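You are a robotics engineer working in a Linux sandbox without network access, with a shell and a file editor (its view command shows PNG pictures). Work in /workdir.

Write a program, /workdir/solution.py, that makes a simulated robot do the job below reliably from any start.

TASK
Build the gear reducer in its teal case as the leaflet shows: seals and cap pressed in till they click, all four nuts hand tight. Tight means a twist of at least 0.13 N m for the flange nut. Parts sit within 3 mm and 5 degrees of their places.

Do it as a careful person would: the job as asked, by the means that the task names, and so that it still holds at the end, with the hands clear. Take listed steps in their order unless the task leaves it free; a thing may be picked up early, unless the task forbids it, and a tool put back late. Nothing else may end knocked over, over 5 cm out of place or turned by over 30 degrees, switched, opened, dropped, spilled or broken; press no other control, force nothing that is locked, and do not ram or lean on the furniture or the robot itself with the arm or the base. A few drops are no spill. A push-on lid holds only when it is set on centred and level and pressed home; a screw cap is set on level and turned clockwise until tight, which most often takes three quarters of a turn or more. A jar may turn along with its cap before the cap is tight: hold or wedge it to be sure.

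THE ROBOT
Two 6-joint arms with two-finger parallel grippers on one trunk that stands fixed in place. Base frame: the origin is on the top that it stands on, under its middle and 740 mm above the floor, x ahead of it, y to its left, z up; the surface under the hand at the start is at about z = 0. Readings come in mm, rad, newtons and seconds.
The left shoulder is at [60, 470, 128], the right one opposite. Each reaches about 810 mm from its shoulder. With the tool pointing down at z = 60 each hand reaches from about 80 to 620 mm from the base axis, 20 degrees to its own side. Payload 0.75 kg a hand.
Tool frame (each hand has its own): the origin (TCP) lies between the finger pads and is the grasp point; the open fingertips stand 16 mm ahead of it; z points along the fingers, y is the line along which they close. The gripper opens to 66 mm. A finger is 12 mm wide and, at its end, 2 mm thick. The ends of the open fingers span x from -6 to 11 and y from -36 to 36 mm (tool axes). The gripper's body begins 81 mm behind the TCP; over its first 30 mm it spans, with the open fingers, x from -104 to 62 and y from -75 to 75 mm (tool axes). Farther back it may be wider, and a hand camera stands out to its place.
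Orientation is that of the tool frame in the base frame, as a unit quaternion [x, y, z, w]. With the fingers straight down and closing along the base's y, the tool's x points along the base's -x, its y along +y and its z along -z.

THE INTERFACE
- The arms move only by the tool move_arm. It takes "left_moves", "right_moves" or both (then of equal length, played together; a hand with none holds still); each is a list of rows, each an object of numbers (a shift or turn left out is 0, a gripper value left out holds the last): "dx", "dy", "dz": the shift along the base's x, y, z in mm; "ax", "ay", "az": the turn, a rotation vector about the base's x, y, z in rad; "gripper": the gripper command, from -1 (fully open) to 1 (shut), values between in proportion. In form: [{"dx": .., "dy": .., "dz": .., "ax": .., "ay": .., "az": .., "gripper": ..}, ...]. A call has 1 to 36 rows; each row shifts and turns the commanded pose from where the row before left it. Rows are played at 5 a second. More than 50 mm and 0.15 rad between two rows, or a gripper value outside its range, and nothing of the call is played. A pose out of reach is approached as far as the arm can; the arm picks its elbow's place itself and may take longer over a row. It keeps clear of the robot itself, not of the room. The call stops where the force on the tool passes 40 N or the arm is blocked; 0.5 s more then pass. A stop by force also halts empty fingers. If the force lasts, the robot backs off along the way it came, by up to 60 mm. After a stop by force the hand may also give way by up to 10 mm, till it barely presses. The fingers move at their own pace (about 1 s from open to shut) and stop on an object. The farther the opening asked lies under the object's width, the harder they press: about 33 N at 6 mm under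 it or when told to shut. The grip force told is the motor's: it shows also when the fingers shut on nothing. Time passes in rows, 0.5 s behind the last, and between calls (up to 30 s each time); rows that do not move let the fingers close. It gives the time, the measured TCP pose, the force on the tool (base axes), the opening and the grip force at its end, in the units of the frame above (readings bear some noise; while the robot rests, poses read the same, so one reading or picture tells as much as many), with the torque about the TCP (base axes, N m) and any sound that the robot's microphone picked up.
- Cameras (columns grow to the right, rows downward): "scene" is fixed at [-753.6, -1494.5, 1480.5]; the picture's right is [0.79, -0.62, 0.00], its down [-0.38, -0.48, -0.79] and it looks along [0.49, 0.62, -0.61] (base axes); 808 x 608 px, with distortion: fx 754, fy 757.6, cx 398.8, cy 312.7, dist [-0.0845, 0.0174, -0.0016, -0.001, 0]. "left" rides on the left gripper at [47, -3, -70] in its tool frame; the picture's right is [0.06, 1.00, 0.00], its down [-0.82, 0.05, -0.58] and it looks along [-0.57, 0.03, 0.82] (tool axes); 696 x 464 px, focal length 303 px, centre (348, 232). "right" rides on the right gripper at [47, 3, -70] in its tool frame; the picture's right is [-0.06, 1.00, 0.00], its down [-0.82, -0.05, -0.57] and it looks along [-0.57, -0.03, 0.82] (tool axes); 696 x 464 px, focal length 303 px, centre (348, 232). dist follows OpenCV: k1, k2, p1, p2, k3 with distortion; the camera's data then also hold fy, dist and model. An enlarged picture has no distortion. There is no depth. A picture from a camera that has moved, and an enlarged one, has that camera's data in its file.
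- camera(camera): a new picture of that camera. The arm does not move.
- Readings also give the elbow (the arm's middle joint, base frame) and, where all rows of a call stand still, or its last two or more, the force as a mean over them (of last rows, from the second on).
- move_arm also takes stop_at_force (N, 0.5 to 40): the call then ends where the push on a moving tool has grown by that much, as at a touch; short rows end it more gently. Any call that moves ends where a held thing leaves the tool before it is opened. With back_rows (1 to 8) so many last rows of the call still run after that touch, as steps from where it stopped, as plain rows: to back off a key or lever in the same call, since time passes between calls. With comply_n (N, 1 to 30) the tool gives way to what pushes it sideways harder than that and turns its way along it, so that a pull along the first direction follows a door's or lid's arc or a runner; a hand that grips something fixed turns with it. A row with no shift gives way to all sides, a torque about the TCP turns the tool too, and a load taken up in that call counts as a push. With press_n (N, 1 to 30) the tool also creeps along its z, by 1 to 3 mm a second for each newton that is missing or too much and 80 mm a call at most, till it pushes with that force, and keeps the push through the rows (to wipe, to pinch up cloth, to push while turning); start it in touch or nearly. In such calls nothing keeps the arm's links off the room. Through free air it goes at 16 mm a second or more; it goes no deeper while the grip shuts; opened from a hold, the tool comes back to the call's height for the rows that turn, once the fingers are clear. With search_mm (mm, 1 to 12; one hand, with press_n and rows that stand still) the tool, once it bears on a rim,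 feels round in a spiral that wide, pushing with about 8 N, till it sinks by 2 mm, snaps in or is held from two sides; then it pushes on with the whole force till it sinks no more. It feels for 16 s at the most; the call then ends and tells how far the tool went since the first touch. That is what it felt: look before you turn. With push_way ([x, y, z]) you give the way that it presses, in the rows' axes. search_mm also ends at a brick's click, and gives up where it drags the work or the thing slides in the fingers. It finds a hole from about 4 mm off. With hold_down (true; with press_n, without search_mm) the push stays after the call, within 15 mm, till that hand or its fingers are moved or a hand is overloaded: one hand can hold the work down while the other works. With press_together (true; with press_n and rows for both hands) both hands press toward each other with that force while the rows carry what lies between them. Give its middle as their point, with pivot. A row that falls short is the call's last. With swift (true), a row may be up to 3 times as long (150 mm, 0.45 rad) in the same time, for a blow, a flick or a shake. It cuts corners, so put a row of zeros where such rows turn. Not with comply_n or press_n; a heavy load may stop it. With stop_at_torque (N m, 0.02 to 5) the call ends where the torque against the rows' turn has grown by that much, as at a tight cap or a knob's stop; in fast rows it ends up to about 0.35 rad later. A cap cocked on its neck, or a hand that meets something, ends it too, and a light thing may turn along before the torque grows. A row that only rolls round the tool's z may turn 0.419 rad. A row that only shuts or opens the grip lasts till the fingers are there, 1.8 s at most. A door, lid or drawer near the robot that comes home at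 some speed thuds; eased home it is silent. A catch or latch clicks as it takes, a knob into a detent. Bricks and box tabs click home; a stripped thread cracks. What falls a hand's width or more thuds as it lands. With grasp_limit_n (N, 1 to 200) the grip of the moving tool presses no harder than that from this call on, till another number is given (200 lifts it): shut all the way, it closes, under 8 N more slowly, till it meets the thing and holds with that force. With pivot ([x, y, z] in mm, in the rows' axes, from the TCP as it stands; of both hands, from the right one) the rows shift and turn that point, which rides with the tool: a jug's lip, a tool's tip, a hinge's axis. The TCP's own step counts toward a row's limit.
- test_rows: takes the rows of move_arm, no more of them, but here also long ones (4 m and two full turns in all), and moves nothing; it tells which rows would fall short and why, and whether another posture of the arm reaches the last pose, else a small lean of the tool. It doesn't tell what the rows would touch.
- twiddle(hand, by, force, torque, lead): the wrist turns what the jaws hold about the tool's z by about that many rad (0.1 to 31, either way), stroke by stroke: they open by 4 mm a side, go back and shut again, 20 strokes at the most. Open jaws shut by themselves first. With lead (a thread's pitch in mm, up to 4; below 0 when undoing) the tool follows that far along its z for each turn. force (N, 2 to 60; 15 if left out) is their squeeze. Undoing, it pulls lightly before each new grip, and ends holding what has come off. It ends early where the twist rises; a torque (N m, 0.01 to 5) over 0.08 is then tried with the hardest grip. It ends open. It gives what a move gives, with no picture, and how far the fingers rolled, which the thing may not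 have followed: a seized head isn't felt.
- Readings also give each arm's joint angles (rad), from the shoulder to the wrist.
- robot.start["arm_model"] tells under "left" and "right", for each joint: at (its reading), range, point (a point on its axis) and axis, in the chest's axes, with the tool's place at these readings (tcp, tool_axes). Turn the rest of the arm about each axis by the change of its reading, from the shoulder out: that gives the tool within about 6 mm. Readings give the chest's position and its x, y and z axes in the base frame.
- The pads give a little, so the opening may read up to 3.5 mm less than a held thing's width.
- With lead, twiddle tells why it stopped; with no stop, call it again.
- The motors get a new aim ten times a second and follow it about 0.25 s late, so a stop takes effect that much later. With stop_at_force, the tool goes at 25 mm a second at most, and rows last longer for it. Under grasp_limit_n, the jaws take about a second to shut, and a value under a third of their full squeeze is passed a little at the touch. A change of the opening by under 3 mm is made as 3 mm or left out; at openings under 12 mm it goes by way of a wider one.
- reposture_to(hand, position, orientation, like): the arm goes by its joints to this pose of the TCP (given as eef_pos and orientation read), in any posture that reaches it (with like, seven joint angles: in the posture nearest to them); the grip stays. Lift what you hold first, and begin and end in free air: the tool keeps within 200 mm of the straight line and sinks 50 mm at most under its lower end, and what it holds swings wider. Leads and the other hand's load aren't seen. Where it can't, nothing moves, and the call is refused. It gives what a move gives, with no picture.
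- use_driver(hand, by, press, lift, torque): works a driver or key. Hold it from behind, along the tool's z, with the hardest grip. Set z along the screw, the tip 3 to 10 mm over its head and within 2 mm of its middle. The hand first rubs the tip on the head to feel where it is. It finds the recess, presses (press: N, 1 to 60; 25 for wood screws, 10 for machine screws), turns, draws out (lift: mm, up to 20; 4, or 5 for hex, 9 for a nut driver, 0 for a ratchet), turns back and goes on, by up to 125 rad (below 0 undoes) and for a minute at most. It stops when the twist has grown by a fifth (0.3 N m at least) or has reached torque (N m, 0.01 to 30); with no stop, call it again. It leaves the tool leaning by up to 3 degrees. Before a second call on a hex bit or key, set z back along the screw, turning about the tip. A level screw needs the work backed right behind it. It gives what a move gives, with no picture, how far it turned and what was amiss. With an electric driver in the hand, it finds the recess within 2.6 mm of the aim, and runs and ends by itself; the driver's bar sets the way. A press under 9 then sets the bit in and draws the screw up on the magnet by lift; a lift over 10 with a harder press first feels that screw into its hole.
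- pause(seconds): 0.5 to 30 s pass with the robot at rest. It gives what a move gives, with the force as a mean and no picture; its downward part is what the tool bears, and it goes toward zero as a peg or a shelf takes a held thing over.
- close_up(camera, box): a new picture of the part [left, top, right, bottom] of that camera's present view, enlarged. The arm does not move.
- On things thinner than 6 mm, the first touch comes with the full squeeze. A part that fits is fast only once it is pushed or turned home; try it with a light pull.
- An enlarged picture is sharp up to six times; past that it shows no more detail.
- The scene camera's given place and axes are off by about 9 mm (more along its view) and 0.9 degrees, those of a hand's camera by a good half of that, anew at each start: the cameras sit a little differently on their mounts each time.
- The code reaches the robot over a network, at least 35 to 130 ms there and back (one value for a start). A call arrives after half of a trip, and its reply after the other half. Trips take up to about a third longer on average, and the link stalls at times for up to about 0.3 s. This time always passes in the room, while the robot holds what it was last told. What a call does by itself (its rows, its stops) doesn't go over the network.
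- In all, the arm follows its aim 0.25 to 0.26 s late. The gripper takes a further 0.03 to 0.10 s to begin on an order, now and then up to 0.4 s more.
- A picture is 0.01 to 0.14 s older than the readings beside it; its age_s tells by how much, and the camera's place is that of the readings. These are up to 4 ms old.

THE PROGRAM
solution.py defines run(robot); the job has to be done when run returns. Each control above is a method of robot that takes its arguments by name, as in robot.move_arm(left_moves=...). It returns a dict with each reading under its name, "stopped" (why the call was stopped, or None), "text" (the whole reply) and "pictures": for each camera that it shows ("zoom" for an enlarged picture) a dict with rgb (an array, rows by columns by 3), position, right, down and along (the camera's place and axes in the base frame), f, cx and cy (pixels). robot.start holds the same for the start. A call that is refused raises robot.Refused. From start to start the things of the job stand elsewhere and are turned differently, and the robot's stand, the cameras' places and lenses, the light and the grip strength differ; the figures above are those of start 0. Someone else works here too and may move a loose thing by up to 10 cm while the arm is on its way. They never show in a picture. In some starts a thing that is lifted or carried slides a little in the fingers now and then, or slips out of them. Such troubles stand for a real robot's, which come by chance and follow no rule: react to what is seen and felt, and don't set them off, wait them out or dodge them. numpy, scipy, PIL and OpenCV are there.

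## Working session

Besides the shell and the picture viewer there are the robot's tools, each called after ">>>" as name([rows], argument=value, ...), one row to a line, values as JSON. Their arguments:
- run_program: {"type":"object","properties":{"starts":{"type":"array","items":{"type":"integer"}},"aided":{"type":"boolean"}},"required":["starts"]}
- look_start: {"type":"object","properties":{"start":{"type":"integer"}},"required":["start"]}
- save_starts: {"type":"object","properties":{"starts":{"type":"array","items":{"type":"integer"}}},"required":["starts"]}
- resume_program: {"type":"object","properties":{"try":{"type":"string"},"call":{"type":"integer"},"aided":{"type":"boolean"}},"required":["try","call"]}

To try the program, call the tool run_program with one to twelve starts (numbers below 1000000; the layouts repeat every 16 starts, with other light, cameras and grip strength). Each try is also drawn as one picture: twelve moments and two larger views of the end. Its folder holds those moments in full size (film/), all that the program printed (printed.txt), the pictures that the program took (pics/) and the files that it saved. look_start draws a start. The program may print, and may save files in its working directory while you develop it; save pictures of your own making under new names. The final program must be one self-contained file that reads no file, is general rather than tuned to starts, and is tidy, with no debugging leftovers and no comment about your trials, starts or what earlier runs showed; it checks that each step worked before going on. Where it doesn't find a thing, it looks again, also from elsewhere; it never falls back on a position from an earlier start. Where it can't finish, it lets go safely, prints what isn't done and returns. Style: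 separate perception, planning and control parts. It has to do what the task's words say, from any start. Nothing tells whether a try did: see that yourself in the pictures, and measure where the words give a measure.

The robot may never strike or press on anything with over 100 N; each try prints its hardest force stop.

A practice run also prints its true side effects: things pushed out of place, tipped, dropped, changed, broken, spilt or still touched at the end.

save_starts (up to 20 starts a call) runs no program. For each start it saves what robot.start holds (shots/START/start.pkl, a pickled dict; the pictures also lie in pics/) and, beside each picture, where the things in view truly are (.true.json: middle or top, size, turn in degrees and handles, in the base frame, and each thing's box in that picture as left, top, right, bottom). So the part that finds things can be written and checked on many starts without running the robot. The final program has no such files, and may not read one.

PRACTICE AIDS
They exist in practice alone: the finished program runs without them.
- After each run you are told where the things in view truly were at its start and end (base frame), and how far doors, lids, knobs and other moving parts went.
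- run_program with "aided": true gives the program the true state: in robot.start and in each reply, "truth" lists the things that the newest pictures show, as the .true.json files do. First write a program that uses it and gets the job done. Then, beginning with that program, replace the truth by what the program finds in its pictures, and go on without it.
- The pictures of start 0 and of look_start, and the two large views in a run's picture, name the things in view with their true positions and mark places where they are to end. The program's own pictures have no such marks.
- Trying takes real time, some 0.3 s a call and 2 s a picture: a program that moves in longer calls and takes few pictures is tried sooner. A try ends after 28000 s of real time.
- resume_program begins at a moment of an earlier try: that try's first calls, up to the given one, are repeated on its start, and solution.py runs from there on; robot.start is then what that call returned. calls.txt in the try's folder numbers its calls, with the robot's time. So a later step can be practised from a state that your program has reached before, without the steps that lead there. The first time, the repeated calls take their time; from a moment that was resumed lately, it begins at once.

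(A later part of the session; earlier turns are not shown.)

```bash
cd /workdir; cat src/m_skills.py src/n_job.py
```

```text
# ======================================================================================
# CONTROL: carrying parts
# ======================================================================================

# Where a part is tried, one after the other, when it does not enter its seat.
PECKS = np.vstack([np.zeros((3, 3)), (0.5 + 0.1 * np.arange(15))[:, None] * radial(2.4 * np.arange(15))])
# The openings asked for a pinch that is too light to buckle the gasket, from its width downward.
LIGHT_PINCHES = (0.4, 0.1, -0.1, -0.2, -0.2, -0.25, -0.25, -0.3, -0.3, -0.35, -0.35, -0.4)
PLAINLY_SEEN = 0.45


def around(points, margin):
    return np.vstack([points + margin * way for way in (X, -X, Y, -Y)])


def case_offset(view, bench):
    """The small motion that takes the case to where it appears from the arm's present posture."""
    fit = measure_assembly(view, bench)
    note("case seen", round(fit.share, 2), fit.matched, deg(difference(fit.pose, bench.case.pose)))
    return fit.pose @ inverse(bench.case.pose) if fit.share > 0.35 and fit.matched > 60 else np.eye(4)


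class Carrier:
    """A hand that takes one part to a seat."""

    def __init__(self, cell, bench, hold):
        self.bench, self.hold = bench, hold
        self.item, self.part, self.seat, self.grip = hold.item, hold.item.part, hold.seat, hold.grip
        self.hand = cell.take(hold.side)
        self.grasp, self.spin = hold.grasp, hold.set_down - hold.taken
        self.in_hand, self.holding = inverse(self.grasp), False
        self.target, self.offset, self.aside = None, np.eye(4), np.zeros(3)

    @property
    def pose(self):
        return self.hand.tool @ self.in_hand

    @property
    def pads(self):
        """The point of the part that lies between the fingertips."""
        return carry(self.grasp, FINGERTIPS)

    # ---- picking up

    @property
    def at_part(self):
        return self.item.pose @ self.grasp

    def _over(self, height):
        """The tool's pose with its fingertips so far from touching the part."""
        return raised(self.at_part, (self.part.height - self.grip.low if self.item.upright else 18) + height)

    def _sight(self, reach):
        view = self.hand.look(around(self.item.hull, reach + 4))
        if self.bench.on_case(self.item):
            fit = measure_on_case(view, self.part, self.bench.uncovered(self.item), self.item.pose, 0)
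        else:
            fit = measure_on_table(view, self.item, reach)
        note("sight", self.part.name, round(fit.share, 2), deg(difference(fit.pose, self.item.pose)))
        if fit.share < PLAINLY_SEEN:
            raise Missing(f"the {self.part.name} is not where it was")
        if self.part in (PINION, LAYSHAFT):
            teeth_turned = heading((inverse(self.item.pose) @ fit.pose)[:3, 0])
            self.grasp, self.spin = pose(axes=turn(-teeth_turned * Z)) @ self.grasp, self.spin + teeth_turned
        self.item.pose = fit.pose

    def approach(self):
        """Goes over the part and measures it. Tells whether it stands as the plan took it to."""
        self.hand.travel(within_reach(self.hand.arm, self._over(35)), CLEAR_LEVEL, opening=WIDEST)
        self.hand.grip(WIDEST)
        planned = self.at_part
        self._sight(9)
        change = difference(self.at_part, planned)
        return length(change[:3]) < 8 and length(change[3:]) < rad(6)

    def _straddle(self):
        """Brings the open fingers round the part."""
        hand, grip = self.hand, self.grip
        for _ in range(4):
            hand.move(self._over(14), pace=20)
            hand.grip(WIDEST)
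            self._sight(3)
            hand.move(self._over(5), pace=10, opening=grip.width + 2 * grip.room)
            hand.settle(self._over(5), sideways=1.5, upward=2.5)
            if hand.descend(self.at_part):
                return
            note("STALLED", deg(difference(hand.tool, self.at_part)))
        raise Missing(f"the fingers do not get round the {self.part.name}")

    def _pinch_lightly(self):
        for margin in LIGHT_PINCHES:
            self.hand.grip(self.grip.width + 6.5)
            self.hand.grip(self.grip.width + margin)
            note("pinch", margin, self.hand.opening, self.hand.squeeze)
            if self.hand.squeeze > 1.1 and self.hand.opening < self.grip.width + 0.3:
                return

    def pick(self):
        hand = self.hand
        self._straddle()
        note("at grasp", deg(difference(hand.tool, self.at_part)))
        if self.part is GASKET:
            self._pinch_lightly()
        else:
            hand.grip(0)
        note("gripped", hand.opening, self.grip.width)
        self.in_hand = inverse(hand.tool) @ self.item.pose
        self.in_hand[1, 3] += (carry(inverse(self.grasp), self.pads) - carry(self.in_hand, self.pads))[1]
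        self.holding = True
        self.check_grip()
        hand.rise(max(30.0, self.seat.pose[2, 3] + self.seat.entry + 15 - self.item.place[2]) if self.bench.on_case(self.item) else 30.0)

    @property
    def has_part(self):
        return self.holding and -5 < self.hand.opening - self.grip.width < 3

    def check_grip(self):
        if not self.has_part:
            raise Slipped(f"the {self.part.name} is not between the fingers")

    def measure(self):
        """Measures the part in the fingers."""
        self.check_grip()
        view = self.hand.look(around(carry(self.pose, self.part.hull), 7))
        fit = measure_in_hand(view, self.part, self.pose, self.part is GASKET or self.hold.slant[1] != 0)
        note("in hand", round(fit.share, 2), fit.matched, deg(difference(inverse(view.tool) @ fit.pose, self.in_hand)), deg(difference(inverse(view.tool) @ fit.pose, inverse(self.grasp))))
        if fit.share > 0.35:
            self.in_hand = inverse(view.tool) @ fit.pose
        elif self.part is GASKET:
            raise Slipped("the gasket is not between the fingers")

    # ---- setting down

    def _measure_case(self):
        if self.bench.on_case(Item(self.part, self.target)):
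            view = self.hand.look()
            if self.part is not GASKET:
                view.hide(carry(self.pose, self.part.hull))
            self.offset = case_offset(view, self.bench)

    def _goal(self, height):
        return shifted(self.offset @ self.target, height * Z + self.aside) @ inverse(self.in_hand)

    def _go(self, height, **options):
        """Moves the part to a height above its seat."""
        self.hand.move(self._goal(height), point=self.in_hand[:3, 3], **options)
        note("   go %.1f" % height, self.aside[:2], deg(difference(self.pose, self.offset @ self.target)), self.hand.force)

    @property
    def height(self):
        return (self.pose - self.offset @ self.target)[2, 3]

    @property
    def off_centre(self):
        """How far sideways the part's worst point is from where it is to go."""
        ends = self.part.hull[self.part.hull[:, 2] < 1] if self.seat.keyed else np.zeros((1, 3))
        return np.linalg.norm((carry(self.pose, ends) - carry(self.offset @ self.target, ends))[:, :2], axis=1).max()

    def bring(self, target, entry):
        """Carries the part to just above the height at which it meets its seat."""
        hand = self.hand
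        self.target, self.offset, self.aside = target, np.eye(4), np.zeros(3)
        self.measure()
        hang = max((tool[2, 3] - carry(tool @ self.in_hand, self.part.hull)[:, 2].min() for tool in (hand.tool, self._goal(0))))
        hand.travel(within_reach(hand.arm, self._goal(entry + 60)), CLEAR_LEVEL - TIP + hang, pace=40)
        for height, pace in ((entry + 16, 12), (entry + 9, 8)):
            self.measure()
            self._measure_case()
            self._go(height, pace=pace)

    def _pass_rim(self, rim, free):
        """Lowers the part lightly, at one place after the other, until it sinks past a rim."""
        target, aside, twists = self.target, self.aside, self.seat.twists
        for attempt, peck in enumerate(PECKS):
            self.target, self.aside = spun(target, twists[attempt % len(twists)]), aside + peck
            if attempt or self.height > rim + 6:
                self._go(rim + 4, pace=5, touch=not free)
            if attempt % 2:
                self.measure()
            self._go(rim - 3.5, pace=2.5, touch=True)
            if self.height < rim - 1.6:
                note("ENTERED", rim, attempt)
                return
        raise Trouble(f"the {self.part.name} does not enter its place")

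    def _centre(self, height):
        """Sets the part at a height again and again until it stands well centred there."""
        for attempt in range(14):
            self._go(height + 6, pace=5)
            self._go(height, pace=3, touch=True)
            self.measure()
            note("centre", attempt, self.off_centre, self.height)
            if self.off_centre < 0.8 + 0.05 * attempt and self.height < height + 2.5:
                return
        raise Trouble(f"the {self.part.name} does not come to stand over its place")

    def insert(self):
        seat = self.seat
        self.bring(spun(seat.pose, self.spin), seat.entry)
        if seat.by_eye:
            self._centre(seat.release)
            return
        for index, rim in enumerate(seat.rims):
            self._pass_rim(rim, free=index == 0)
        for deeper in (0, 2, 4):
            if self.height > seat.release + 1.2:
                self._go(seat.release - deeper, pace=4, touch=True)
        self.measure()

    def let_go(self):
        """Opens as far as there is room and lifts the fingers clear. The part is then taken to be at its target."""
        hand, grip = self.hand, self.grip
        clearance = self.bench.clearance([self.item])
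        fitting = (gap for gap in np.arange(grip.ease, 2, -1) if clearance(carry(hand.tool, hand_points(grip.width + 2 * gap))) > 1)
        hand.grip(grip.width + 2 * next(fitting, 2.0))
        self.holding, self.item.pose = False, self.target
        self.withdraw()

    def withdraw(self):
        self.hand.rise(max(30.0, self.item.hull[:, 2].max() + 30 - self.hand.aim[2, 3],
                           self.bench.on_case(self.item) * (STUD_TOP + 25 - self.hand.aim[2, 3])))

    def put_back(self):
        """Lifts the part out of wherever it is and sets it down where it came from."""
        self.hand.rise(max(10.0, STUD_TOP + 25 - self.pose[2, 3]))
        self.bring(self.item.pose, 0)
        self._go(0, pace=3, touch=True)
        self.let_go()


# ======================================================================================
# CONTROL: checking, pressing and tightening
# ======================================================================================


def inspect(cell, bench, item, highest):
    """Where a part that should be at its place in the case truly is, or None if it is not seen there from any side."""
    for swing in (0.0, 0.9, -0.9):
        hand = cell.view_of(carry(item.pose, item.part.height * Z), swing)
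        offset = case_offset(hand.look(), bench)
        view = hand.look(around(item.hull, 12))
        fit = measure_on_case(view, item.part, bench.uncovered(item), offset @ item.pose, highest)
        note("INSPECT", item.part.name, round(fit.share, 2), fit.matched, deg(difference(fit.pose, offset @ item.pose)))
        note(tell(item.part))
        if fit.share > PLAINLY_SEEN:
            return inverse(offset) @ fit.pose
    return None


def press(cell, bench, item, spans, force, avoid=None):
    """Presses on a part with both fingertips. Gives the pose in which it did."""
    plan = plan_press(bench, cell.arms, item, spans, avoid)
    if plan is None:
        raise Trouble(f"no hand gets at the {item.part.name} to press it")
    side, goal, span = plan
    hand = cell.take(side)
    hand.travel(within_reach(hand.arm, raised(goal, 60)), CLEAR_LEVEL, opening=WIDEST)
    goal = case_offset(hand.look(), bench) @ goal
    hand.move(raised(goal, 26), pace=15, opening=span)
    hand.move(raised(goal, 18), pace=8)
    hand.move(raised(goal, -2), pace=4, touch=True)
    note("touched", side, span, deg(difference(hand.tool, goal)), hand.force)
    hand.bear_down(force)
    hand.move(raised(goal, 25), raised(goal, 60), pace=12)
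    return goal


def find_key(cell, shaft):
    """Looks round the hollow shaft for its key, and turns the shaft's frame to it."""
    hand = cell.take("right")
    inward = heading(hand.arm.shoulder - shaft.place)

    def look_from(direction):
        facing = inward + np.clip(wrap(direction - inward), -2.7, 2.7) + np.pi
        stand = within_reach(hand.arm, pose(shaft.place + (shaft.part.height + 35) * Z, tool_axes(facing)))
        hand.travel(stand, stand[2, 3], opening=WIDEST)
        score, frame = measure_key(hand.look(around(carry(shaft.pose, [10 * Z, 75 * Z]), 22)), shaft.pose)
        note("key", round(score, 3), round(np.degrees(heading(frame[:3, 0])) + 90, 1))
        return score, frame

    for swing in rad([0, 80, 150, 40, -40, -80, -150, -115, 115]):
        score, frame = look_from(inward + swing)
        if score > 0.14:
            score, frame = look_from(heading(frame[:3, 0]))
            if score > 0.15:
                shaft.pose = frame
                return
    raise Trouble("the hollow shaft's key is not seen")


class Fastener:
    """A hand that runs a nut down its stud, stroke by stroke, and tightens it."""
    PITCH, FLAT, OPEN = 1.5, np.pi / 3, 30.0
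    TIGHT = 0.25

    def __init__(self, cell, bench, nut, travel):
        self.grip, self.height = NUT.grips[0], travel
        plan = plan_strokes(cell.arms, nut.place + travel * Z)
        if plan is None:
            raise Hopeless("no hand can turn a nut on one of the studs")
        side, self.lean, self.half = plan
        self.hand, self.foot = cell.take(side), nut.place
        self.outward = heading(self.foot - self.hand.arm.shoulder)
        self.flats = heading(nut.pose[:3, 0]) + self.grip.facings[0]
        self.hand.travel(within_reach(self.hand.arm, raised(self._at(self.outward), 55)), CLEAR_LEVEL, opening=WIDEST)
        self.foot = carry(case_offset(self.hand.look(), bench), self.foot)
        self.idle = 0.0             # the twist read while the nut turns freely
        note("strokes", side, np.degrees([self.lean, self.half]))

    @property
    def facing(self):
        return self.outward + wrap(heading(self.hand.tool[:3, 1]) - np.pi / 2 - self.outward)

    def _at(self, facing, lower=0.0):
        return pose(self.foot + (self.height - lower) * Z) @ grasp_pose(self.grip, facing, self.lean)

    def _arc(self, start, end, lower=0.0):
        count = int(abs(end - start) / 0.13) + 1
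        return [self._at(start + (end - start) * share, lower * share) for share in np.arange(1, count + 1) / count]

    def _stroke_start(self):
        """The facing farthest anticlockwise at which the pads lie on two flats."""
        return self.flats + self.FLAT * np.floor((self.outward + self.half + 0.2 - self.flats) / self.FLAT)

    def _take_hold(self):
        """Swings the open fingers back round the nut and closes them on its flats."""
        hand = self.hand
        for _ in range(4):
            start = self._stroke_start()
            hand.move(*self._arc(self.facing, start))
            hand.settle(self._at(start), sideways=1.5)
            width = hand.grip(0)
            if 14 < width < 19.3:
                return start
            note("nut width", width)
            hand.grip(self.OPEN)
            self.height = max(-1.0, self.height + (2 if width > 19 else -3))
        raise Trouble("the fingers find no nut on the stud")

    def _twist(self):
        """Turns the gripped nut on in small steps. Tells whether it stands a tight nut's twist."""
        start = self.facing
        for angle in start - 0.04 * np.arange(1, 12):
            self.hand.move(self._at(angle), touch=True)
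            note("   twist", round(start - angle, 2), round(start - self.facing, 3), self.hand.torque, self.idle, self.hand.opening)
            if self.hand.torque[2] - self.idle > self.TIGHT:
                self.hand.move(self._at(self.facing), touch=True)
                return True
        return False

    def run(self):
        """Turns the nut until it is tight. Tells whether it got so."""
        hand, turned = self.hand, 0.0
        hand.move(raised(self._at(self._stroke_start()), 16), pace=20, opening=self.OPEN)
        hand.move(self._at(self._stroke_start()), pace=6)
        try:
            while turned < 55:
                start, end = self._take_hold(), self.outward - self.half
                lower = self.PITCH * (start - end) / (2 * np.pi) + (2.5 if turned < 4 else 0)
                stopped = hand.move(*self._arc(start, end, lower), touch=True, stop_at_torque=0.25)
                tight = stopped and self._twist()
                if not stopped:
                    self.idle = hand.torque[2]
                self.flats, swept = self.facing, max(0.3, start - self.facing)
                self.height = max(0.0, self.height - self.PITCH * swept / (2 * np.pi))
                turned += swept
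                note("turned %.1f" % turned, hand.tool[:3, 3] - self.foot, hand.opening, hand.force, hand.torque, bool(stopped))
                hand.grip(self.OPEN)
                if tight:
                    return True
            return False
        finally:
            hand.grip(self.OPEN)
            hand.rise(45)

# ======================================================================================
# CONTROL: the leaflet's steps
# ======================================================================================

ATTEMPTS = 8
MESHING = tuple(np.array([0, 0.5, 0.25, -0.25]) * 2 * np.pi / PINION.fold)
KEYING = tuple(rad([0, 0, 3, -3, 6, -6]))
NUT_TRAVEL = 7.5                # how far a nut's thread takes it down


@dataclass
class Step:
    """A part and its seat, which is given in the case's frame."""
    name: str
    part: Part
    seat: Seat
    spans: tuple = ()           # the openings at which the fingertips can press on it
    clicks: bool = False


def at(y, z, x=0.0):
    return pose([x, y, z])


STEPS = [
    Step("large bearing in the case", LARGE_BEARING, Seat(at(OUTPUT, 17), (6.9,), 3), (36,)),
    Step("layshaft's bearing in the case", SMALL_BEARING, Seat(at(LAY, 17), (6.9,), 3), (24, 16)),
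    Step("pinion's bearing in the case", SMALL_BEARING, Seat(at(INPUT, 17), (6.9,), 3), (24, 16)),
    Step("hollow shaft", HOLLOW_SHAFT, Seat(at(OUTPUT, 18), (11,))),
    Step("wheel", WHEEL, Seat(at(OUTPUT, 32), (74, 19), keyed=True, hosts=(HOLLOW_SHAFT,), twists=KEYING)),
    Step("sleeve", SLEEVE, Seat(at(OUTPUT, 58), (48,), 2)),
    Step("layshaft", LAYSHAFT, Seat(at(LAY, 18), (13, 10), twists=MESHING)),
    Step("input pinion", PINION, Seat(at(INPUT, 18), (16, 10), twists=MESHING)),
    Step("gasket", GASKET, Seat(at(0, 67.5), release=37.5, keyed=True, by_eye=True)),
    Step("cover", COVER, Seat(at(0, 69.5), (33.5, 5.5), keyed=True, hosts=(LAYSHAFT, PINION, GASKET))),
    Step("large bearing in the cover", LARGE_BEARING, Seat(at(OUTPUT, 75.5), (30.5,), 12, hosts=(COVER,)), (36,)),
    Step("layshaft's bearing in the cover", SMALL_BEARING, Seat(at(LAY, 75.5), (17,), 12, hosts=(COVER,)), (22,)),
    Step("pinion's bearing in the cover", SMALL_BEARING, Seat(at(INPUT, 75.5), (46.5,), 12, hosts=(COVER,)), (22,)),
    Step("small seal", SMALL_SEAL, Seat(at(INPUT, 86.5), (35.5,), 3, hosts=(COVER,)), (24,), clicks=True),
    Step("cap", CAP, Seat(at(LAY, 86.5), release=3.5, hosts=(COVER,), by_eye=True), (16,), clicks=True),
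    Step("large seal", LARGE_SEAL, Seat(at(OUTPUT, 87.5), (18.5,), 2, hosts=(COVER,)), (35,), clicks=True),
    *(Step(f"nut {number}", NUT, Seat(at(y, 85.5, x), (17.5,), NUT_TRAVEL, hosts=(COVER,)))
      for number, (x, y) in enumerate(STUDS, 1)),
]


class Job:
    """Works through the steps, checks each one and mends what went wrong."""

    def __init__(self, robot):
        self.cell, self.bench = Cell(robot), None
        self.todo, self.surveys = list(STEPS), 0

    def _take_stock(self, views):
        take_stock(views, self.bench, [step.part for step in self.todo], [arm.shoulder for arm in self.cell.arms.values()])
        self.surveys += 1
        note("STOCK", [(item.part.name, item.place.round().tolist(), np.round(getattr(item, "why", 0), 2).tolist()) for item in self.bench.loose])

    def look_round(self):
        views = self.cell.look_round()
        robot = [Item(MAST, pose([-10, 0, 0]))] + [Item(PEDESTAL, pose(arm.shoulder * (1, 1, 0))) for arm in self.cell.arms.values()]
        self.bench = Bench(self.cell.case, robot)
        self._take_stock(views)

    def look_again(self):
        self._take_stock(self.cell.sweep_again(self.surveys))

    def _seat(self, step):
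        """A step's seat in the base frame."""
        frame = self.bench.case.pose @ step.seat.pose
        if step.part is WHEEL:
            shaft = self.bench.fitted_one(HOLLOW_SHAFT)
            find_key(self.cell, shaft)
            frame[:3, :3] = shaft.pose[:3, :3]
        hosts = tuple(item for item in self.bench.fitted if item.part in step.seat.hosts)
        return replace(step.seat, pose=frame, hosts=hosts)

    def _reach_for(self, part, seat):
        """A hand that stands over a part of this kind and has a way to move it."""
        items = [item for item in self.bench.loose if item.part is part]
        items = [item for item in items if self.bench.on_case(item)] or items
        for _ in range(3):
            hold = plan_move(self.bench, self.cell.arms, items, seat)
            if hold is None:
                raise Missing(f"no {part.name} is within reach")
            note("PLAN", part.name, hold.item.place, hold.side, hold.grip.toll, np.degrees([*hold.slant, hold.taken, hold.set_down]), round(hold.merit), hold.seat is seat)
            carrier, items = Carrier(self.cell, self.bench, hold), [hold.item]
            if carrier.approach():
                break
        return carrier

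    def _move_part(self, carrier):
        """Carries out one move. A part that does not go in twice is put back."""
        carrier.pick()
        for last in (False, True):
            try:
                carrier.insert()
                return carrier.let_go()
            except Slipped:
                raise
            except Trouble:
                if last:
                    carrier.put_back()
                    raise
                carrier.hand.rise(max(10.0, carrier.seat.entry + 20 - carrier.height))

    def _fetch(self, part, seat):
        """Brings a part to a seat, by way of the table if no hand can do it in one move."""
        for _ in range(3):
            carrier = self._reach_for(part, seat)
            try:
                self._move_part(carrier)
            except Slipped:
                self.bench.loose.remove(carrier.item)
                carrier.hand.grip(carrier.grip.width + 6)
                carrier.hand.rise(max(20.0, CLEAR_LEVEL - carrier.hand.aim[2, 3]))
                raise
            if carrier.seat is seat:
                self.bench.loose.remove(carrier.item)
                return carrier.item
        raise Trouble(f"the {part.name} does not get to its place")

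    def _is_home(self, step, item, seen):
        miss = difference(seen, item.pose)
        if step.part is GASKET:
            return length(miss[:2]) < 2 and miss[2] < 25
        return length(miss[:2]) < 2 and miss[2] < (2.4 if step.spans else 3.0 if step.part is COVER else 5.5) and length(miss[3:5]) < rad(4.2)

    def _secure(self, step, item, seat, clicks):
        """Presses or screws a part home as far as it needs that. Gives whether it is home, and where it was last seen."""
        pressed = None
        for force in (14, 20, 28, None):
            seen = inspect(self.cell, self.bench, item, seat.entry)
            if seen is None or length((seen - item.pose)[:2, 3]) > 2.5:
                return False, seen
            if step.part is NUT:
                if seen[2, 3] > item.place[2] + seat.entry - 3:
                    return False, seen
                item.pose[:3, :3] = turn(heading(seen[:3, 0]) * Z)
                if force and Fastener(self.cell, self.bench, item, float(np.clip(seen[2, 3] - item.place[2], 0, NUT_TRAVEL))).run():
                    seen = inspect(self.cell, self.bench, item, seat.entry)
                    return seen is not None and seen[2, 3] < item.place[2] + 3, seen
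            elif not step.clicks and self._is_home(step, item, seen):
                return True, seen
            elif force and step.spans:
                pressed = press(self.cell, self.bench, item, step.spans, 35 if step.clicks else force, pressed)
                if step.clicks and self.cell.link.clicks > clicks:
                    return True, seen
            else:
                break
        return False, seen

    def _attempt(self, step, clicks):
        """One go at a step. Tells whether its part is home."""
        seat = self._seat(step)
        try:
            item = self._fetch(step.part, seat)
        except Slipped as trouble:
            print(f"{step.name}: {trouble}")
            item = Item(step.part, seat.pose.copy())
        self.bench.fitted.append(item)
        home, seen = False, None
        try:
            home, seen = self._secure(step, item, seat, clicks)
        finally:
            if not home:
                self.bench.fitted.remove(item)
        if home:
            return True
        if seen is None:
            raise Missing(f"the {step.part.name} is not in its place")
        self.bench.loose.append(Item(step.part, seen))
        return False

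    def do(self, step):
        clicks = self.cell.link.clicks
        for _ in range(ATTEMPTS):
            try:
                if self._attempt(step, clicks):
                    return
            except Trouble as trouble:
                print(f"{step.name}: {trouble}")
                note("TROUBLE", repr(trouble))
                if isinstance(trouble, Missing):
                    self.look_again()
        raise Hopeless(f"the {step.part.name} could not be fitted")

    def build(self):
        if self.bench is None:
            self.look_round()
        while self.todo:
            note(begin(self))
            self.do(self.todo[0])
            del self.todo[0]

    def stand_clear(self):
        for hand in (self.cell.active, *self.cell.hands.values()):
            try:
                self.cell.park(hand)
            except Trouble as trouble:
                print(trouble)


def run(robot):
    job = Job(robot)
    try:
        job.build()
    except (Trouble, Hopeless) as reason:
        print(f"Stopped: {reason}. Not done: {', '.join(step.name for step in job.todo)}.")
    else:
        print("The gear reducer is built.")
    job.stand_clear()
```

```bash
cd /workdir; cat src/e_vision.py src/f_calibration.py src/g_scene.py
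```

```text
# ======================================================================================
# PERCEPTION: pictures and edge fitting
# ======================================================================================


class View:
    """A picture with its camera. 'read' is the camera's pose as read, 'pose' the best estimate."""

    def __init__(self, picture, side=None, tool_read=None, opening=None):
        self.side, self.tool_read, self.tool, self.opening = side, tool_read, tool_read, opening
        self.rgb = picture["rgb"]
        self.f, self.centre = picture["f"], np.array([picture["cx"], picture["cy"]], float)
        axes = np.array([picture["right"], picture["down"], picture["along"]], float).T
        self.read = pose(picture["position"], Rotation.from_matrix(axes).as_matrix())
        self.pose = self.read
        logs = np.log(cv2.GaussianBlur(self.rgb.astype(np.float32), (0, 0), 0.7) + 12)
        self.cues = logs @ np.float32([[1 / 3, 1, 0], [1 / 3, -1, 1], [1 / 3, 0, -1]])
        self.hidden = np.zeros(self.rgb.shape[:2], np.uint8)

    @property
    def eye(self):
        return self.pose[:3, 3]

    def depth(self, points):
        return (points - self.eye) @ self.pose[:3, 2]

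    def project(self, points):
        local = (np.asarray(points, float) - self.eye) @ self.pose[:3, :3]
        return local[..., :2] / np.maximum(local[..., 2:], 1.0) * self.f + self.centre

    def ray(self, pixels):
        flat = (np.asarray(pixels, float) - self.centre) / self.f
        return np.concatenate([flat, np.ones(flat.shape[:-1] + (1,))], -1) @ self.pose[:3, :3].T

    def on_level(self, pixels, z):
        rays = self.ray(pixels)
        return self.eye + rays * (z - self.eye[2]) / np.minimum(rays[..., 2:], -1e-3)

    def sample(self, pixels, image=None):
        pixels = np.asarray(pixels, np.float32)
        flat = pixels.reshape(-1, 2)
        padded = np.pad(flat, ((0, -len(flat) % 1024 + 1024), (0, 0))).reshape(-1, 1024, 2)
        image = self.cues if image is None else image
        values = cv2.remap(image, padded, None, cv2.INTER_LINEAR, borderMode=cv2.BORDER_REPLICATE)
        return values.reshape((-1,) + image.shape[2:])[:len(flat)].reshape(pixels.shape[:-1] + image.shape[2:])

    def shows(self, pixels, hidden=None):
        height, width = self.hidden.shape
        inside = ((pixels > 3) & (pixels < (width - 4, height - 4))).all(-1)
        return inside & (self.sample(pixels, self.hidden if hidden is None else hidden) == 0)

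    def hide(self, points, margin=3):
        """Marks the hull of these points as covered by something near."""
        points = points[self.depth(points) > 5]
        if len(points) > 2:
            hull = cv2.convexHull(np.clip(self.project(points), -20000, 20000).astype(np.int32))
            cv2.fillPoly(self.hidden, [hull], 255)
            cv2.polylines(self.hidden, [hull], True, 255, 2 * margin + 1)

    def normals(self, outline):
        """Pixels of an outline's points and the outward directions across it in the picture."""
        pixels = self.project(outline.points)
        along = unit(self.project(outline.points + 0.1 * outline.along) - pixels)
        normals = along[:, ::-1] * (1, -1)
        outward = self.project(outline.points + 0.1 * outline.across) - pixels
        return pixels, normals * np.where((outward * normals).sum(1) < 0, -1, 1)[:, None]


def side_by_side(left, right):
    """Two neighbouring enlargements as one picture of even exposure."""
    gain = np.median((left["rgb"][:, -1] + 1.0) / (right["rgb"][:, 0] + 1.0), axis=0)
    return dict(left, rgb=np.hstack([left["rgb"], np.clip(right["rgb"] * gain, 0, 255).astype(np.uint8)]))


def edge_strength(change, cue):
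    """How strongly colour changes look like the edges that their cues describe."""
    vague = ~cue.any(-1)
    size = np.sqrt(((change * np.float32([0.7, 1.5, 1.5])) ** 2).sum(-1))
    return np.where(vague, size, (change * cue).sum(-1))


def find_edges(view, outline, reach, faint):
    """Looks across an outline for its edges. Gives pixels, normals, offsets and which were found."""
    pixels, normals = view.normals(outline)
    pitch = max(0.5, reach / 14)
    gap = max(1, int(round(1.0 / pitch)))
    offsets = np.arange(-np.ceil(reach / pitch) - gap, np.ceil(reach / pitch) + gap + 1) * pitch
    across = pixels[:, None] + offsets[None, :, None] * normals[:, None]
    sideways = normals[:, None, ::-1] * (1.2, -1.2)
    strips = sum(view.sample(across + k * sideways) for k in (-1, 0, 1)) / 3
    strength = edge_strength(strips[:, 2 * gap:] - strips[:, :-2 * gap], outline.cue[:, None])
    offsets = offsets[gap:-gap]
    peak = np.zeros(strength.shape, bool)
    peak[:, 1:-1] = (strength[:, 1:-1] >= strength[:, 2:]) & (strength[:, 1:-1] > strength[:, :-2])
    merit = np.sqrt(np.maximum(strength, 0)) * peak * (1 - 0.4 * (offsets / reach) ** 2)
    rows, best = np.arange(len(outline)), np.clip(merit.argmax(1), 1, len(offsets) - 2)
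    before, at, after = (strength[rows, best + k] for k in (-1, 0, 1))
    fine = np.clip(0.5 * (before - after) / np.minimum(before - 2 * at + after, -1e-6), -1, 1)
    found = peak[rows, best] & (at > faint)
    return pixels, normals, offsets[best] + fine * pitch, found


@dataclass
class Fit:
    """A shape's pose in a picture, what the picture tells of it and how well the edges agree."""
    pose: np.ndarray
    information: np.ndarray
    matched: int
    share: float

    def spread(self, prior):
        return np.linalg.inv(self.information + np.linalg.inv(prior))


def seen_outline(view, shape, frame):
    outline = shape(carry(inverse(frame), view.eye)).placed(frame)
    return outline[view.shows(view.project(outline.points)) & (view.depth(outline.points) > 10)]


def fit_shape(views, shape, guess, prior, reaches, start=None, faint=0.06):
    """Fits a shape (its outline as a function of the eye) to pictures. Reaches are in mm."""
    views = views if isinstance(views, list) else [views]
    frame, stiffness = guess if start is None else start, np.linalg.inv(prior)
    information, matched, total = np.zeros((6, 6)), 0, 0
    for reach in reaches:
        slopes, misses, grains, total = [], [], [], 0
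        for view in views:
            outline = seen_outline(view, shape, frame)
            if len(outline) < 4:
                continue
            scale = view.f / np.median(view.depth(outline.points))
            window = max(2.0, reach * scale)
            pixels, normals, offsets, found = find_edges(view, outline, window, faint)
            points, flat = outline.points[found], (pixels[found] - view.centre) / view.f
            gradient = np.c_[normals[found], -(normals[found] * flat).sum(1)] @ view.pose[:3, :3].T
            gradient *= view.f / view.depth(points)[:, None]
            slopes.append(np.c_[gradient, np.cross(points - frame[:3, 3], gradient)])
            misses.append(offsets[found])
            grains.append(np.tile([max(0.6, 0.12 * scale), window], (found.sum(), 1)))
            total += len(outline)
        if not total:
            return Fit(frame, np.zeros((6, 6)), 0, 0.0)
        slopes, misses, (grain, window) = np.vstack(slopes), np.concatenate(misses), np.vstack(grains).T
        pull, step = difference(guess, frame), np.zeros(6)
        for shrink in (0.7, 0.5, 0.35, 0.25, 0.2, 0.2):
            width = np.maximum(grain, window * shrink)
            weights = 1 / (1 + ((misses - slopes @ step) / width) ** 2) ** 2 / (2.5 * width) ** 2
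            information = slopes.T @ (slopes * weights[:, None])
            step = np.linalg.solve(information + stiffness, slopes.T @ (weights * misses) + stiffness @ pull)
        matched = int((abs(misses - slopes @ step) < 1.6 * grain).sum())
        frame = nudged(frame, step)
    return Fit(frame, information, matched, matched / total)


def edge_score(view, outline, pixels, normals, gap):
    """The mean edge strength along outlines drawn at these pixels (any leading axes)."""
    smooth = cv2.GaussianBlur(view.cues, (0, 0), 0.6 * gap)
    change = view.sample(pixels + gap * normals, smooth) - view.sample(pixels - gap * normals, smooth)
    return (np.clip(edge_strength(change, outline.cue), -0.3, 0.3) * view.shows(pixels)).mean(-1)


def mark_scores(view, mark, frames):
    """How sharply all the edges of a small mark show, for each of its possible poses."""
    gap = float(np.clip(0.3 * view.f / view.depth(frames[0][:3, 3]), 1, 2))
    pixels, normals = (np.array(column) for column in zip(*(view.normals(mark.placed(frame)) for frame in frames)))
    sharp = cv2.GaussianBlur(view.cues, (0, 0), 0.5 * gap) - cv2.GaussianBlur(view.cues, (0, 0), 3 * gap)
    change = view.sample(pixels + gap * normals, sharp) - view.sample(pixels - gap * normals, sharp)
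    strength = np.minimum(edge_strength(change, mark.cue), 0.5) * view.shows(pixels)
    return np.exp(np.log(strength + 0.01).mean(-1))


def best_shifts(view, shape, frame, reach, pitch, count=1):
    """Slides a shape sideways to the line of sight, and gives the poses at which its edges match best."""
    outline = seen_outline(view, shape, frame)
    if len(outline) < 8:
        return [frame]
    outline = outline[::max(1, len(outline) // 150)]
    depth = np.median(view.depth(outline.points))
    scale = view.f / depth
    pixels, normals = view.normals(outline)
    steps = np.arange(-reach, reach + 0.1, pitch) * scale
    grid = np.stack(np.meshgrid(steps, steps), -1)
    score = edge_score(view, outline, pixels + grid[:, :, None], normals, max(1.0, 0.8 * pitch * scale))
    score = np.where(score >= cv2.dilate(score.astype(np.float32), np.ones((5, 5))) - 1e-6, score, -1)
    order = np.argsort(-score.ravel())[:count]
    return [shifted(frame, view.pose[:3, :2] @ shift / scale) for shift in grid.reshape(-1, 2)[order]]


# ======================================================================================
# PERCEPTION: calibration
# ======================================================================================


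class Calibration:
    """One Gaussian over each arm's reading errors, its camera's mount and the case's pose.

    An arm has 27 numbers: six joint offsets, a shift and a turn of the tool, a shift that grows
    with the tool's place, and a shift and a turn of the camera on the tool.
    """
    ARM = np.r_[rad([0.8, 0.4, 0.4, 2.5, 1.8, 1.5]), [4.0] * 3, rad([0.3] * 3), [0.004] * 9, [5.0] * 3, rad([0.4] * 3)]
    CASE = np.r_[60.0, 60.0, 0.05, rad([0.02, 0.02, 20.0])]
    SPANS = {"left": slice(0, 27), "right": slice(27, 54)}
    MIDDLE = np.array([330.0, 0.0, 170.0])

    def __init__(self, arms):
        self.arms = arms
        self.scale = np.r_[self.ARM, self.ARM, self.CASE]
        self.state, self.covariance = np.zeros(60), np.diag(self.scale ** 2)
        self.rough_case = np.eye(4)

    def _numbers(self, side, state):
        return (self.state if state is None else state)[self.SPANS[side]]

    def case(self, state=None):
        return nudged(self.rough_case, (self.state if state is None else state)[54:])

    def tool(self, side, read, state=None):
        """Where a tool truly is when it is read at this pose."""
        arm, numbers = self.arms[side], self._numbers(side, state)
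        q = arm.solve(read)
        step = difference(arm.tool(q + numbers[:6]), arm.tool(q)) + numbers[6:12]
        step[:3] += numbers[12:21].reshape(3, 3) @ (read[:3, 3] - self.MIDDLE)
        return nudged(read, step)

    def reading_for(self, side, tool):
        """What the tool's pose will read when it truly is at this pose."""
        read = tool
        for _ in range(3):
            read = nudged(read, difference(tool, self.tool(side, read)))
        return read

    def mount(self, view, state=None):
        return nudged(inverse(view.tool_read) @ view.read, self._numbers(view.side, state)[21:])

    def camera(self, view, state=None):
        return self.tool(view.side, view.tool_read, state) @ self.mount(view, state)

    def place(self, view):
        """Gives a hand camera's view the best known poses, and marks what its fingers cover."""
        view.tool, view.pose = self.tool(view.side, view.tool_read), self.camera(view)
        view.hidden[:] = 0
        for corners in finger_hulls(view.opening):
            view.hide(carry(view.tool, corners), int(view.f / 60))
        return view

    def learn_case(self, view, fit):
        assumed = view.pose
        return self._learn(lambda state: assumed @ inverse(self.camera(view, state)) @ self.case(state),
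                           fit, spread(0.2, 0.06))

    def learn_fingers(self, view, fit):
        assumed = view.pose
        return self._learn(lambda state: assumed @ inverse(self.mount(view, state)), fit, spread(0.3, 0.1))

    def _learn(self, predict, fit, floor):
        """An iterated Kalman step. A fit that is far off the prediction is left out."""
        noise = fit.spread(spread(50, 20)) + floor
        state = self.state
        for _ in range(2):
            expected = predict(state)
            slopes = np.array([difference(predict(state + 0.01 * size * axis), expected) / (0.01 * size)
                               for size, axis in zip(self.scale, np.eye(60))]).T
            miss = difference(fit.pose, expected) + slopes @ (state - self.state)
            weight = np.linalg.inv(slopes @ self.covariance @ slopes.T + noise)
            gain = self.covariance @ slopes.T @ weight
            state = self.state + gain @ miss
        if miss @ weight @ miss > 45:
            return False
        self.state, self.covariance = state, self.covariance - gain @ slopes @ self.covariance
        return True

# ======================================================================================
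# PERCEPTION: colours and the case
# ======================================================================================

TABLE_TINT = np.float32([0.13, 0.33])


def tints(view):
    """A view's cues with the table's brightness taken as 0 and the colour cast taken out."""
    sample = view.cues[::4, ::4][view.hidden[::4, ::4] == 0]
    table = TABLE_TINT
    for width in (0.2, 0.1, 0.07):
        near = sample[(abs(sample[:, 1:] - table) < width).all(1) & (sample[:, 0] > 4.0)]
        if len(near) < 50:
            return view.cues - np.float32([4.9, 0, 0])
        table = np.median(near[:, 1:], axis=0)
    return view.cues - np.float32(np.r_[np.median(near[:, 0]), table - TABLE_TINT])


def blobs(mask):
    """The pixels of each connected patch of a mask, the largest first."""
    count, labels, stats, _ = cv2.connectedComponentsWithStats(mask.astype(np.uint8))
    order = 1 + np.argsort(-stats[1:, cv2.CC_STAT_AREA])
    return [np.argwhere(labels == label)[:, ::-1].astype(float) for label in order[:30]]


def spot_case(views):
    """Roughly where the case stands: its floor is the largest reddish patch."""
    best, best_area = None, 1500.0
    for view in views:
        tint = tints(view)
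        for pixels in blobs((tint[..., 1] > 0.42) & (tint[..., 2] < 0.45) & (view.hidden == 0))[:1]:
            points = view.on_level(pixels, FLOOR)
            area = (view.depth(points) ** 3).sum() / view.f ** 2 / (view.eye[2] - FLOOR)
            if area > best_area:
                best, best_area = points.mean(0) * (1, 1, 0), area
    return best


def search_case(view, rough, spins, reach):
    """Fits the empty case in a view whose camera may be some degrees off."""
    starts = []
    for spin in spins:
        frame = best_shifts(view, empty_case, spun(rough, spin), reach, 3)[0]
        starts.append(fit_shape(view, empty_case, frame, spread(10, 3, spin=8), [7, 6, 4, 3]))
    frame = max(starts, key=lambda fit: fit.matched).pose
    tilts = [nudged(frame, np.r_[0, 0, 0, tilt]) for tilt in 0.06 * np.array([0 * X, X, -X, Y, -Y])]
    fits = [fit_shape(view, empty_case, best_shifts(view, empty_case, tilted, 8, 2)[0], spread(10, 3), [5, 4, 3, 2, 1.5, 1, 1])
            for tilted in tilts]
    return max(fits, key=lambda fit: fit.matched)


def fit_fingers(view, reach):
    """Finds the hand's own fingers in its picture, as a pose of the tool."""
    def shape(_eye):
        return finger_outline(view.opening)

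    view.hidden[:] = 0
    starts = [view.tool]
    if reach:
        starts = [best_shifts(view, shape, shifted(view.tool, depth * view.pose[:3, 2]), reach, 1)[0] for depth in (-8, 0, 8)]
    fits = [fit_shape(view, shape, start, spread(6, 0.4), [4, 3, 2, 1, 0.5, 0.5], faint=0.15) for start in starts]
    return max(fits, key=lambda fit: fit.matched)


# ======================================================================================
# PERCEPTION: measuring parts
# ======================================================================================

FINE_REACHES = [1.5, 1.0, 0.8, 0.6, 0.5]


def best_spin(view, shape, frame, period, count):
    """Turns a shape about its axis to where its edges match best."""
    def score(turned):
        outline = seen_outline(view, shape, turned)
        return edge_score(view, outline, *view.normals(outline), 1.5) if len(outline) > 8 else -1

    return max((spun(frame, angle) for angle in (np.arange(count) / count - 0.5) * period), key=score)


def measure_on_table(view, item, reach):
    """Fits a part that stands within reach of where it is thought to be."""
    part, fits = item.part, []
    middle = carry(item.pose, 0.6 * part.height * Z)
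    for frame in best_shifts(view, part, item.pose, reach, max(0.8, reach / 14), 3):
        seen = view.on_level(view.project(middle + frame[:3, 3] - item.place), middle[2])
        frame = shifted(item.pose, seen - middle)
        if part.fold > 1:
            frame = best_spin(view, part, frame, 2 * np.pi / part.fold, 8)
        reaches = [2.5] + FINE_REACHES if part.fold == 1 or not item.upright else FINE_REACHES
        fits.append(fit_shape(view, part, frame, spread(3, 0.3, 1.5, 5), reaches))
    best = max(fits, key=lambda fit: fit.matched)
    if part is WHEEL:
        best.pose = turned_to_keyway(view, best.pose)
    return best


def measure_in_hand(view, part, expected, askew):
    """Fits a held part. The pads let it slide along them and pitch, but hardly anything else unless it was taken askew."""
    axes, pads = np.kron(np.eye(2), view.tool[:3, :3]), carry(view.tool, [PAD, 0, TIP - 3])
    prior = np.diag(np.r_[2.5, 0.6, 2.5, rad([6.0 if askew else 1.0, 3.0, 12.0 if part is NUT else 2.0])] ** 2)
    lever = moved_origin(expected[:3, 3] - pads)
    prior = lever @ axes @ prior @ axes.T @ lever.T
    reaches = [3, 2] + FINE_REACHES if part.fold == 1 else FINE_REACHES
    fits = [fit_shape(view, part, expected, prior, reaches, start)
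            for start in [expected] + best_shifts(view, part, expected, 7, 0.7, 2)]
    for pitch in rad([5, -5, 10, -10, 16, -16, 23, -23]):
        if max(fit.share for fit in fits) < 0.6:
            start = best_shifts(view, part, turned_about(expected, pads, pitch * view.tool[:3, 1]), 9, 0.7)[0]
            fits.append(fit_shape(view, part, start, prior, reaches))
    return max(fits, key=lambda fit: fit.matched)


def measure_on_case(view, part, shape, seat, highest):
    """Fits a part that has been set on its seat. It may stand too high, be cocked or lie off centre."""
    def starts():
        yield from (raised(seat, height) for height in np.arange(0, highest + 4, 3.5))
        for tilt in (0.17, 0.33):
            for way in radial(np.arange(8) * np.pi / 4):
                yield best_shifts(view, shape, nudged(seat, np.r_[tilt * part.radius * Z, tilt * way]), 4, 0.5)[0]
        yield from best_shifts(view, shape, raised(seat, highest), 12, 1, 3)

    fits = []
    for start in starts():
        if part.fold > 1:
            start = best_spin(view, shape, start, 2 * np.pi / part.fold, 8)
        fits.append(fit_shape(view, shape, start, spread(0.7, 6, 4, 4), FINE_REACHES))
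        if fits[-1].share > 0.7:
            break
    return max(fits, key=lambda fit: fit.share * np.sqrt(fit.matched))


def measure_key(view, shaft):
    """How clearly the hollow shaft's key shows, and the shaft's pose with its x through the key."""
    frame = fit_shape(view, HOLLOW_SHAFT, shaft, spread(1.5, 0.5, 1, 0.01), FINE_REACHES).pose
    angles = heading(carry(inverse(frame), view.eye)) + rad(np.arange(-52, 52.1, 0.5))
    scores = mark_scores(view, KEY, [spun(frame, angle) for angle in angles])
    return scores.max(), spun(shaft, angles[scores.argmax()])


def turned_to_keyway(view, wheel):
    """The wheel's pose turned tooth by tooth until its x lies in the keyway, if that shows clearly."""
    frames = [spun(wheel, tooth * 2 * np.pi / WHEEL.fold) for tooth in range(WHEEL.fold)]
    scores = mark_scores(view, KEYWAY, frames)
    return frames[scores.argmax()] if scores.max() > 1.3 * np.sort(scores)[-4] else wheel


def measure_assembly(view, bench):
    """Where the case appears to be from the arm's present posture."""
    shape = bench.assembly(view.eye)
    lever = moved_origin(bench.case.place - view.tool[:3, 3])
    prior = lever @ spread(1.5, 0.3) @ lever.T
    return fit_shape(view, shape, bench.case.pose, prior, [3, 2, 1.5, 1, 0.7, 0.7])
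```

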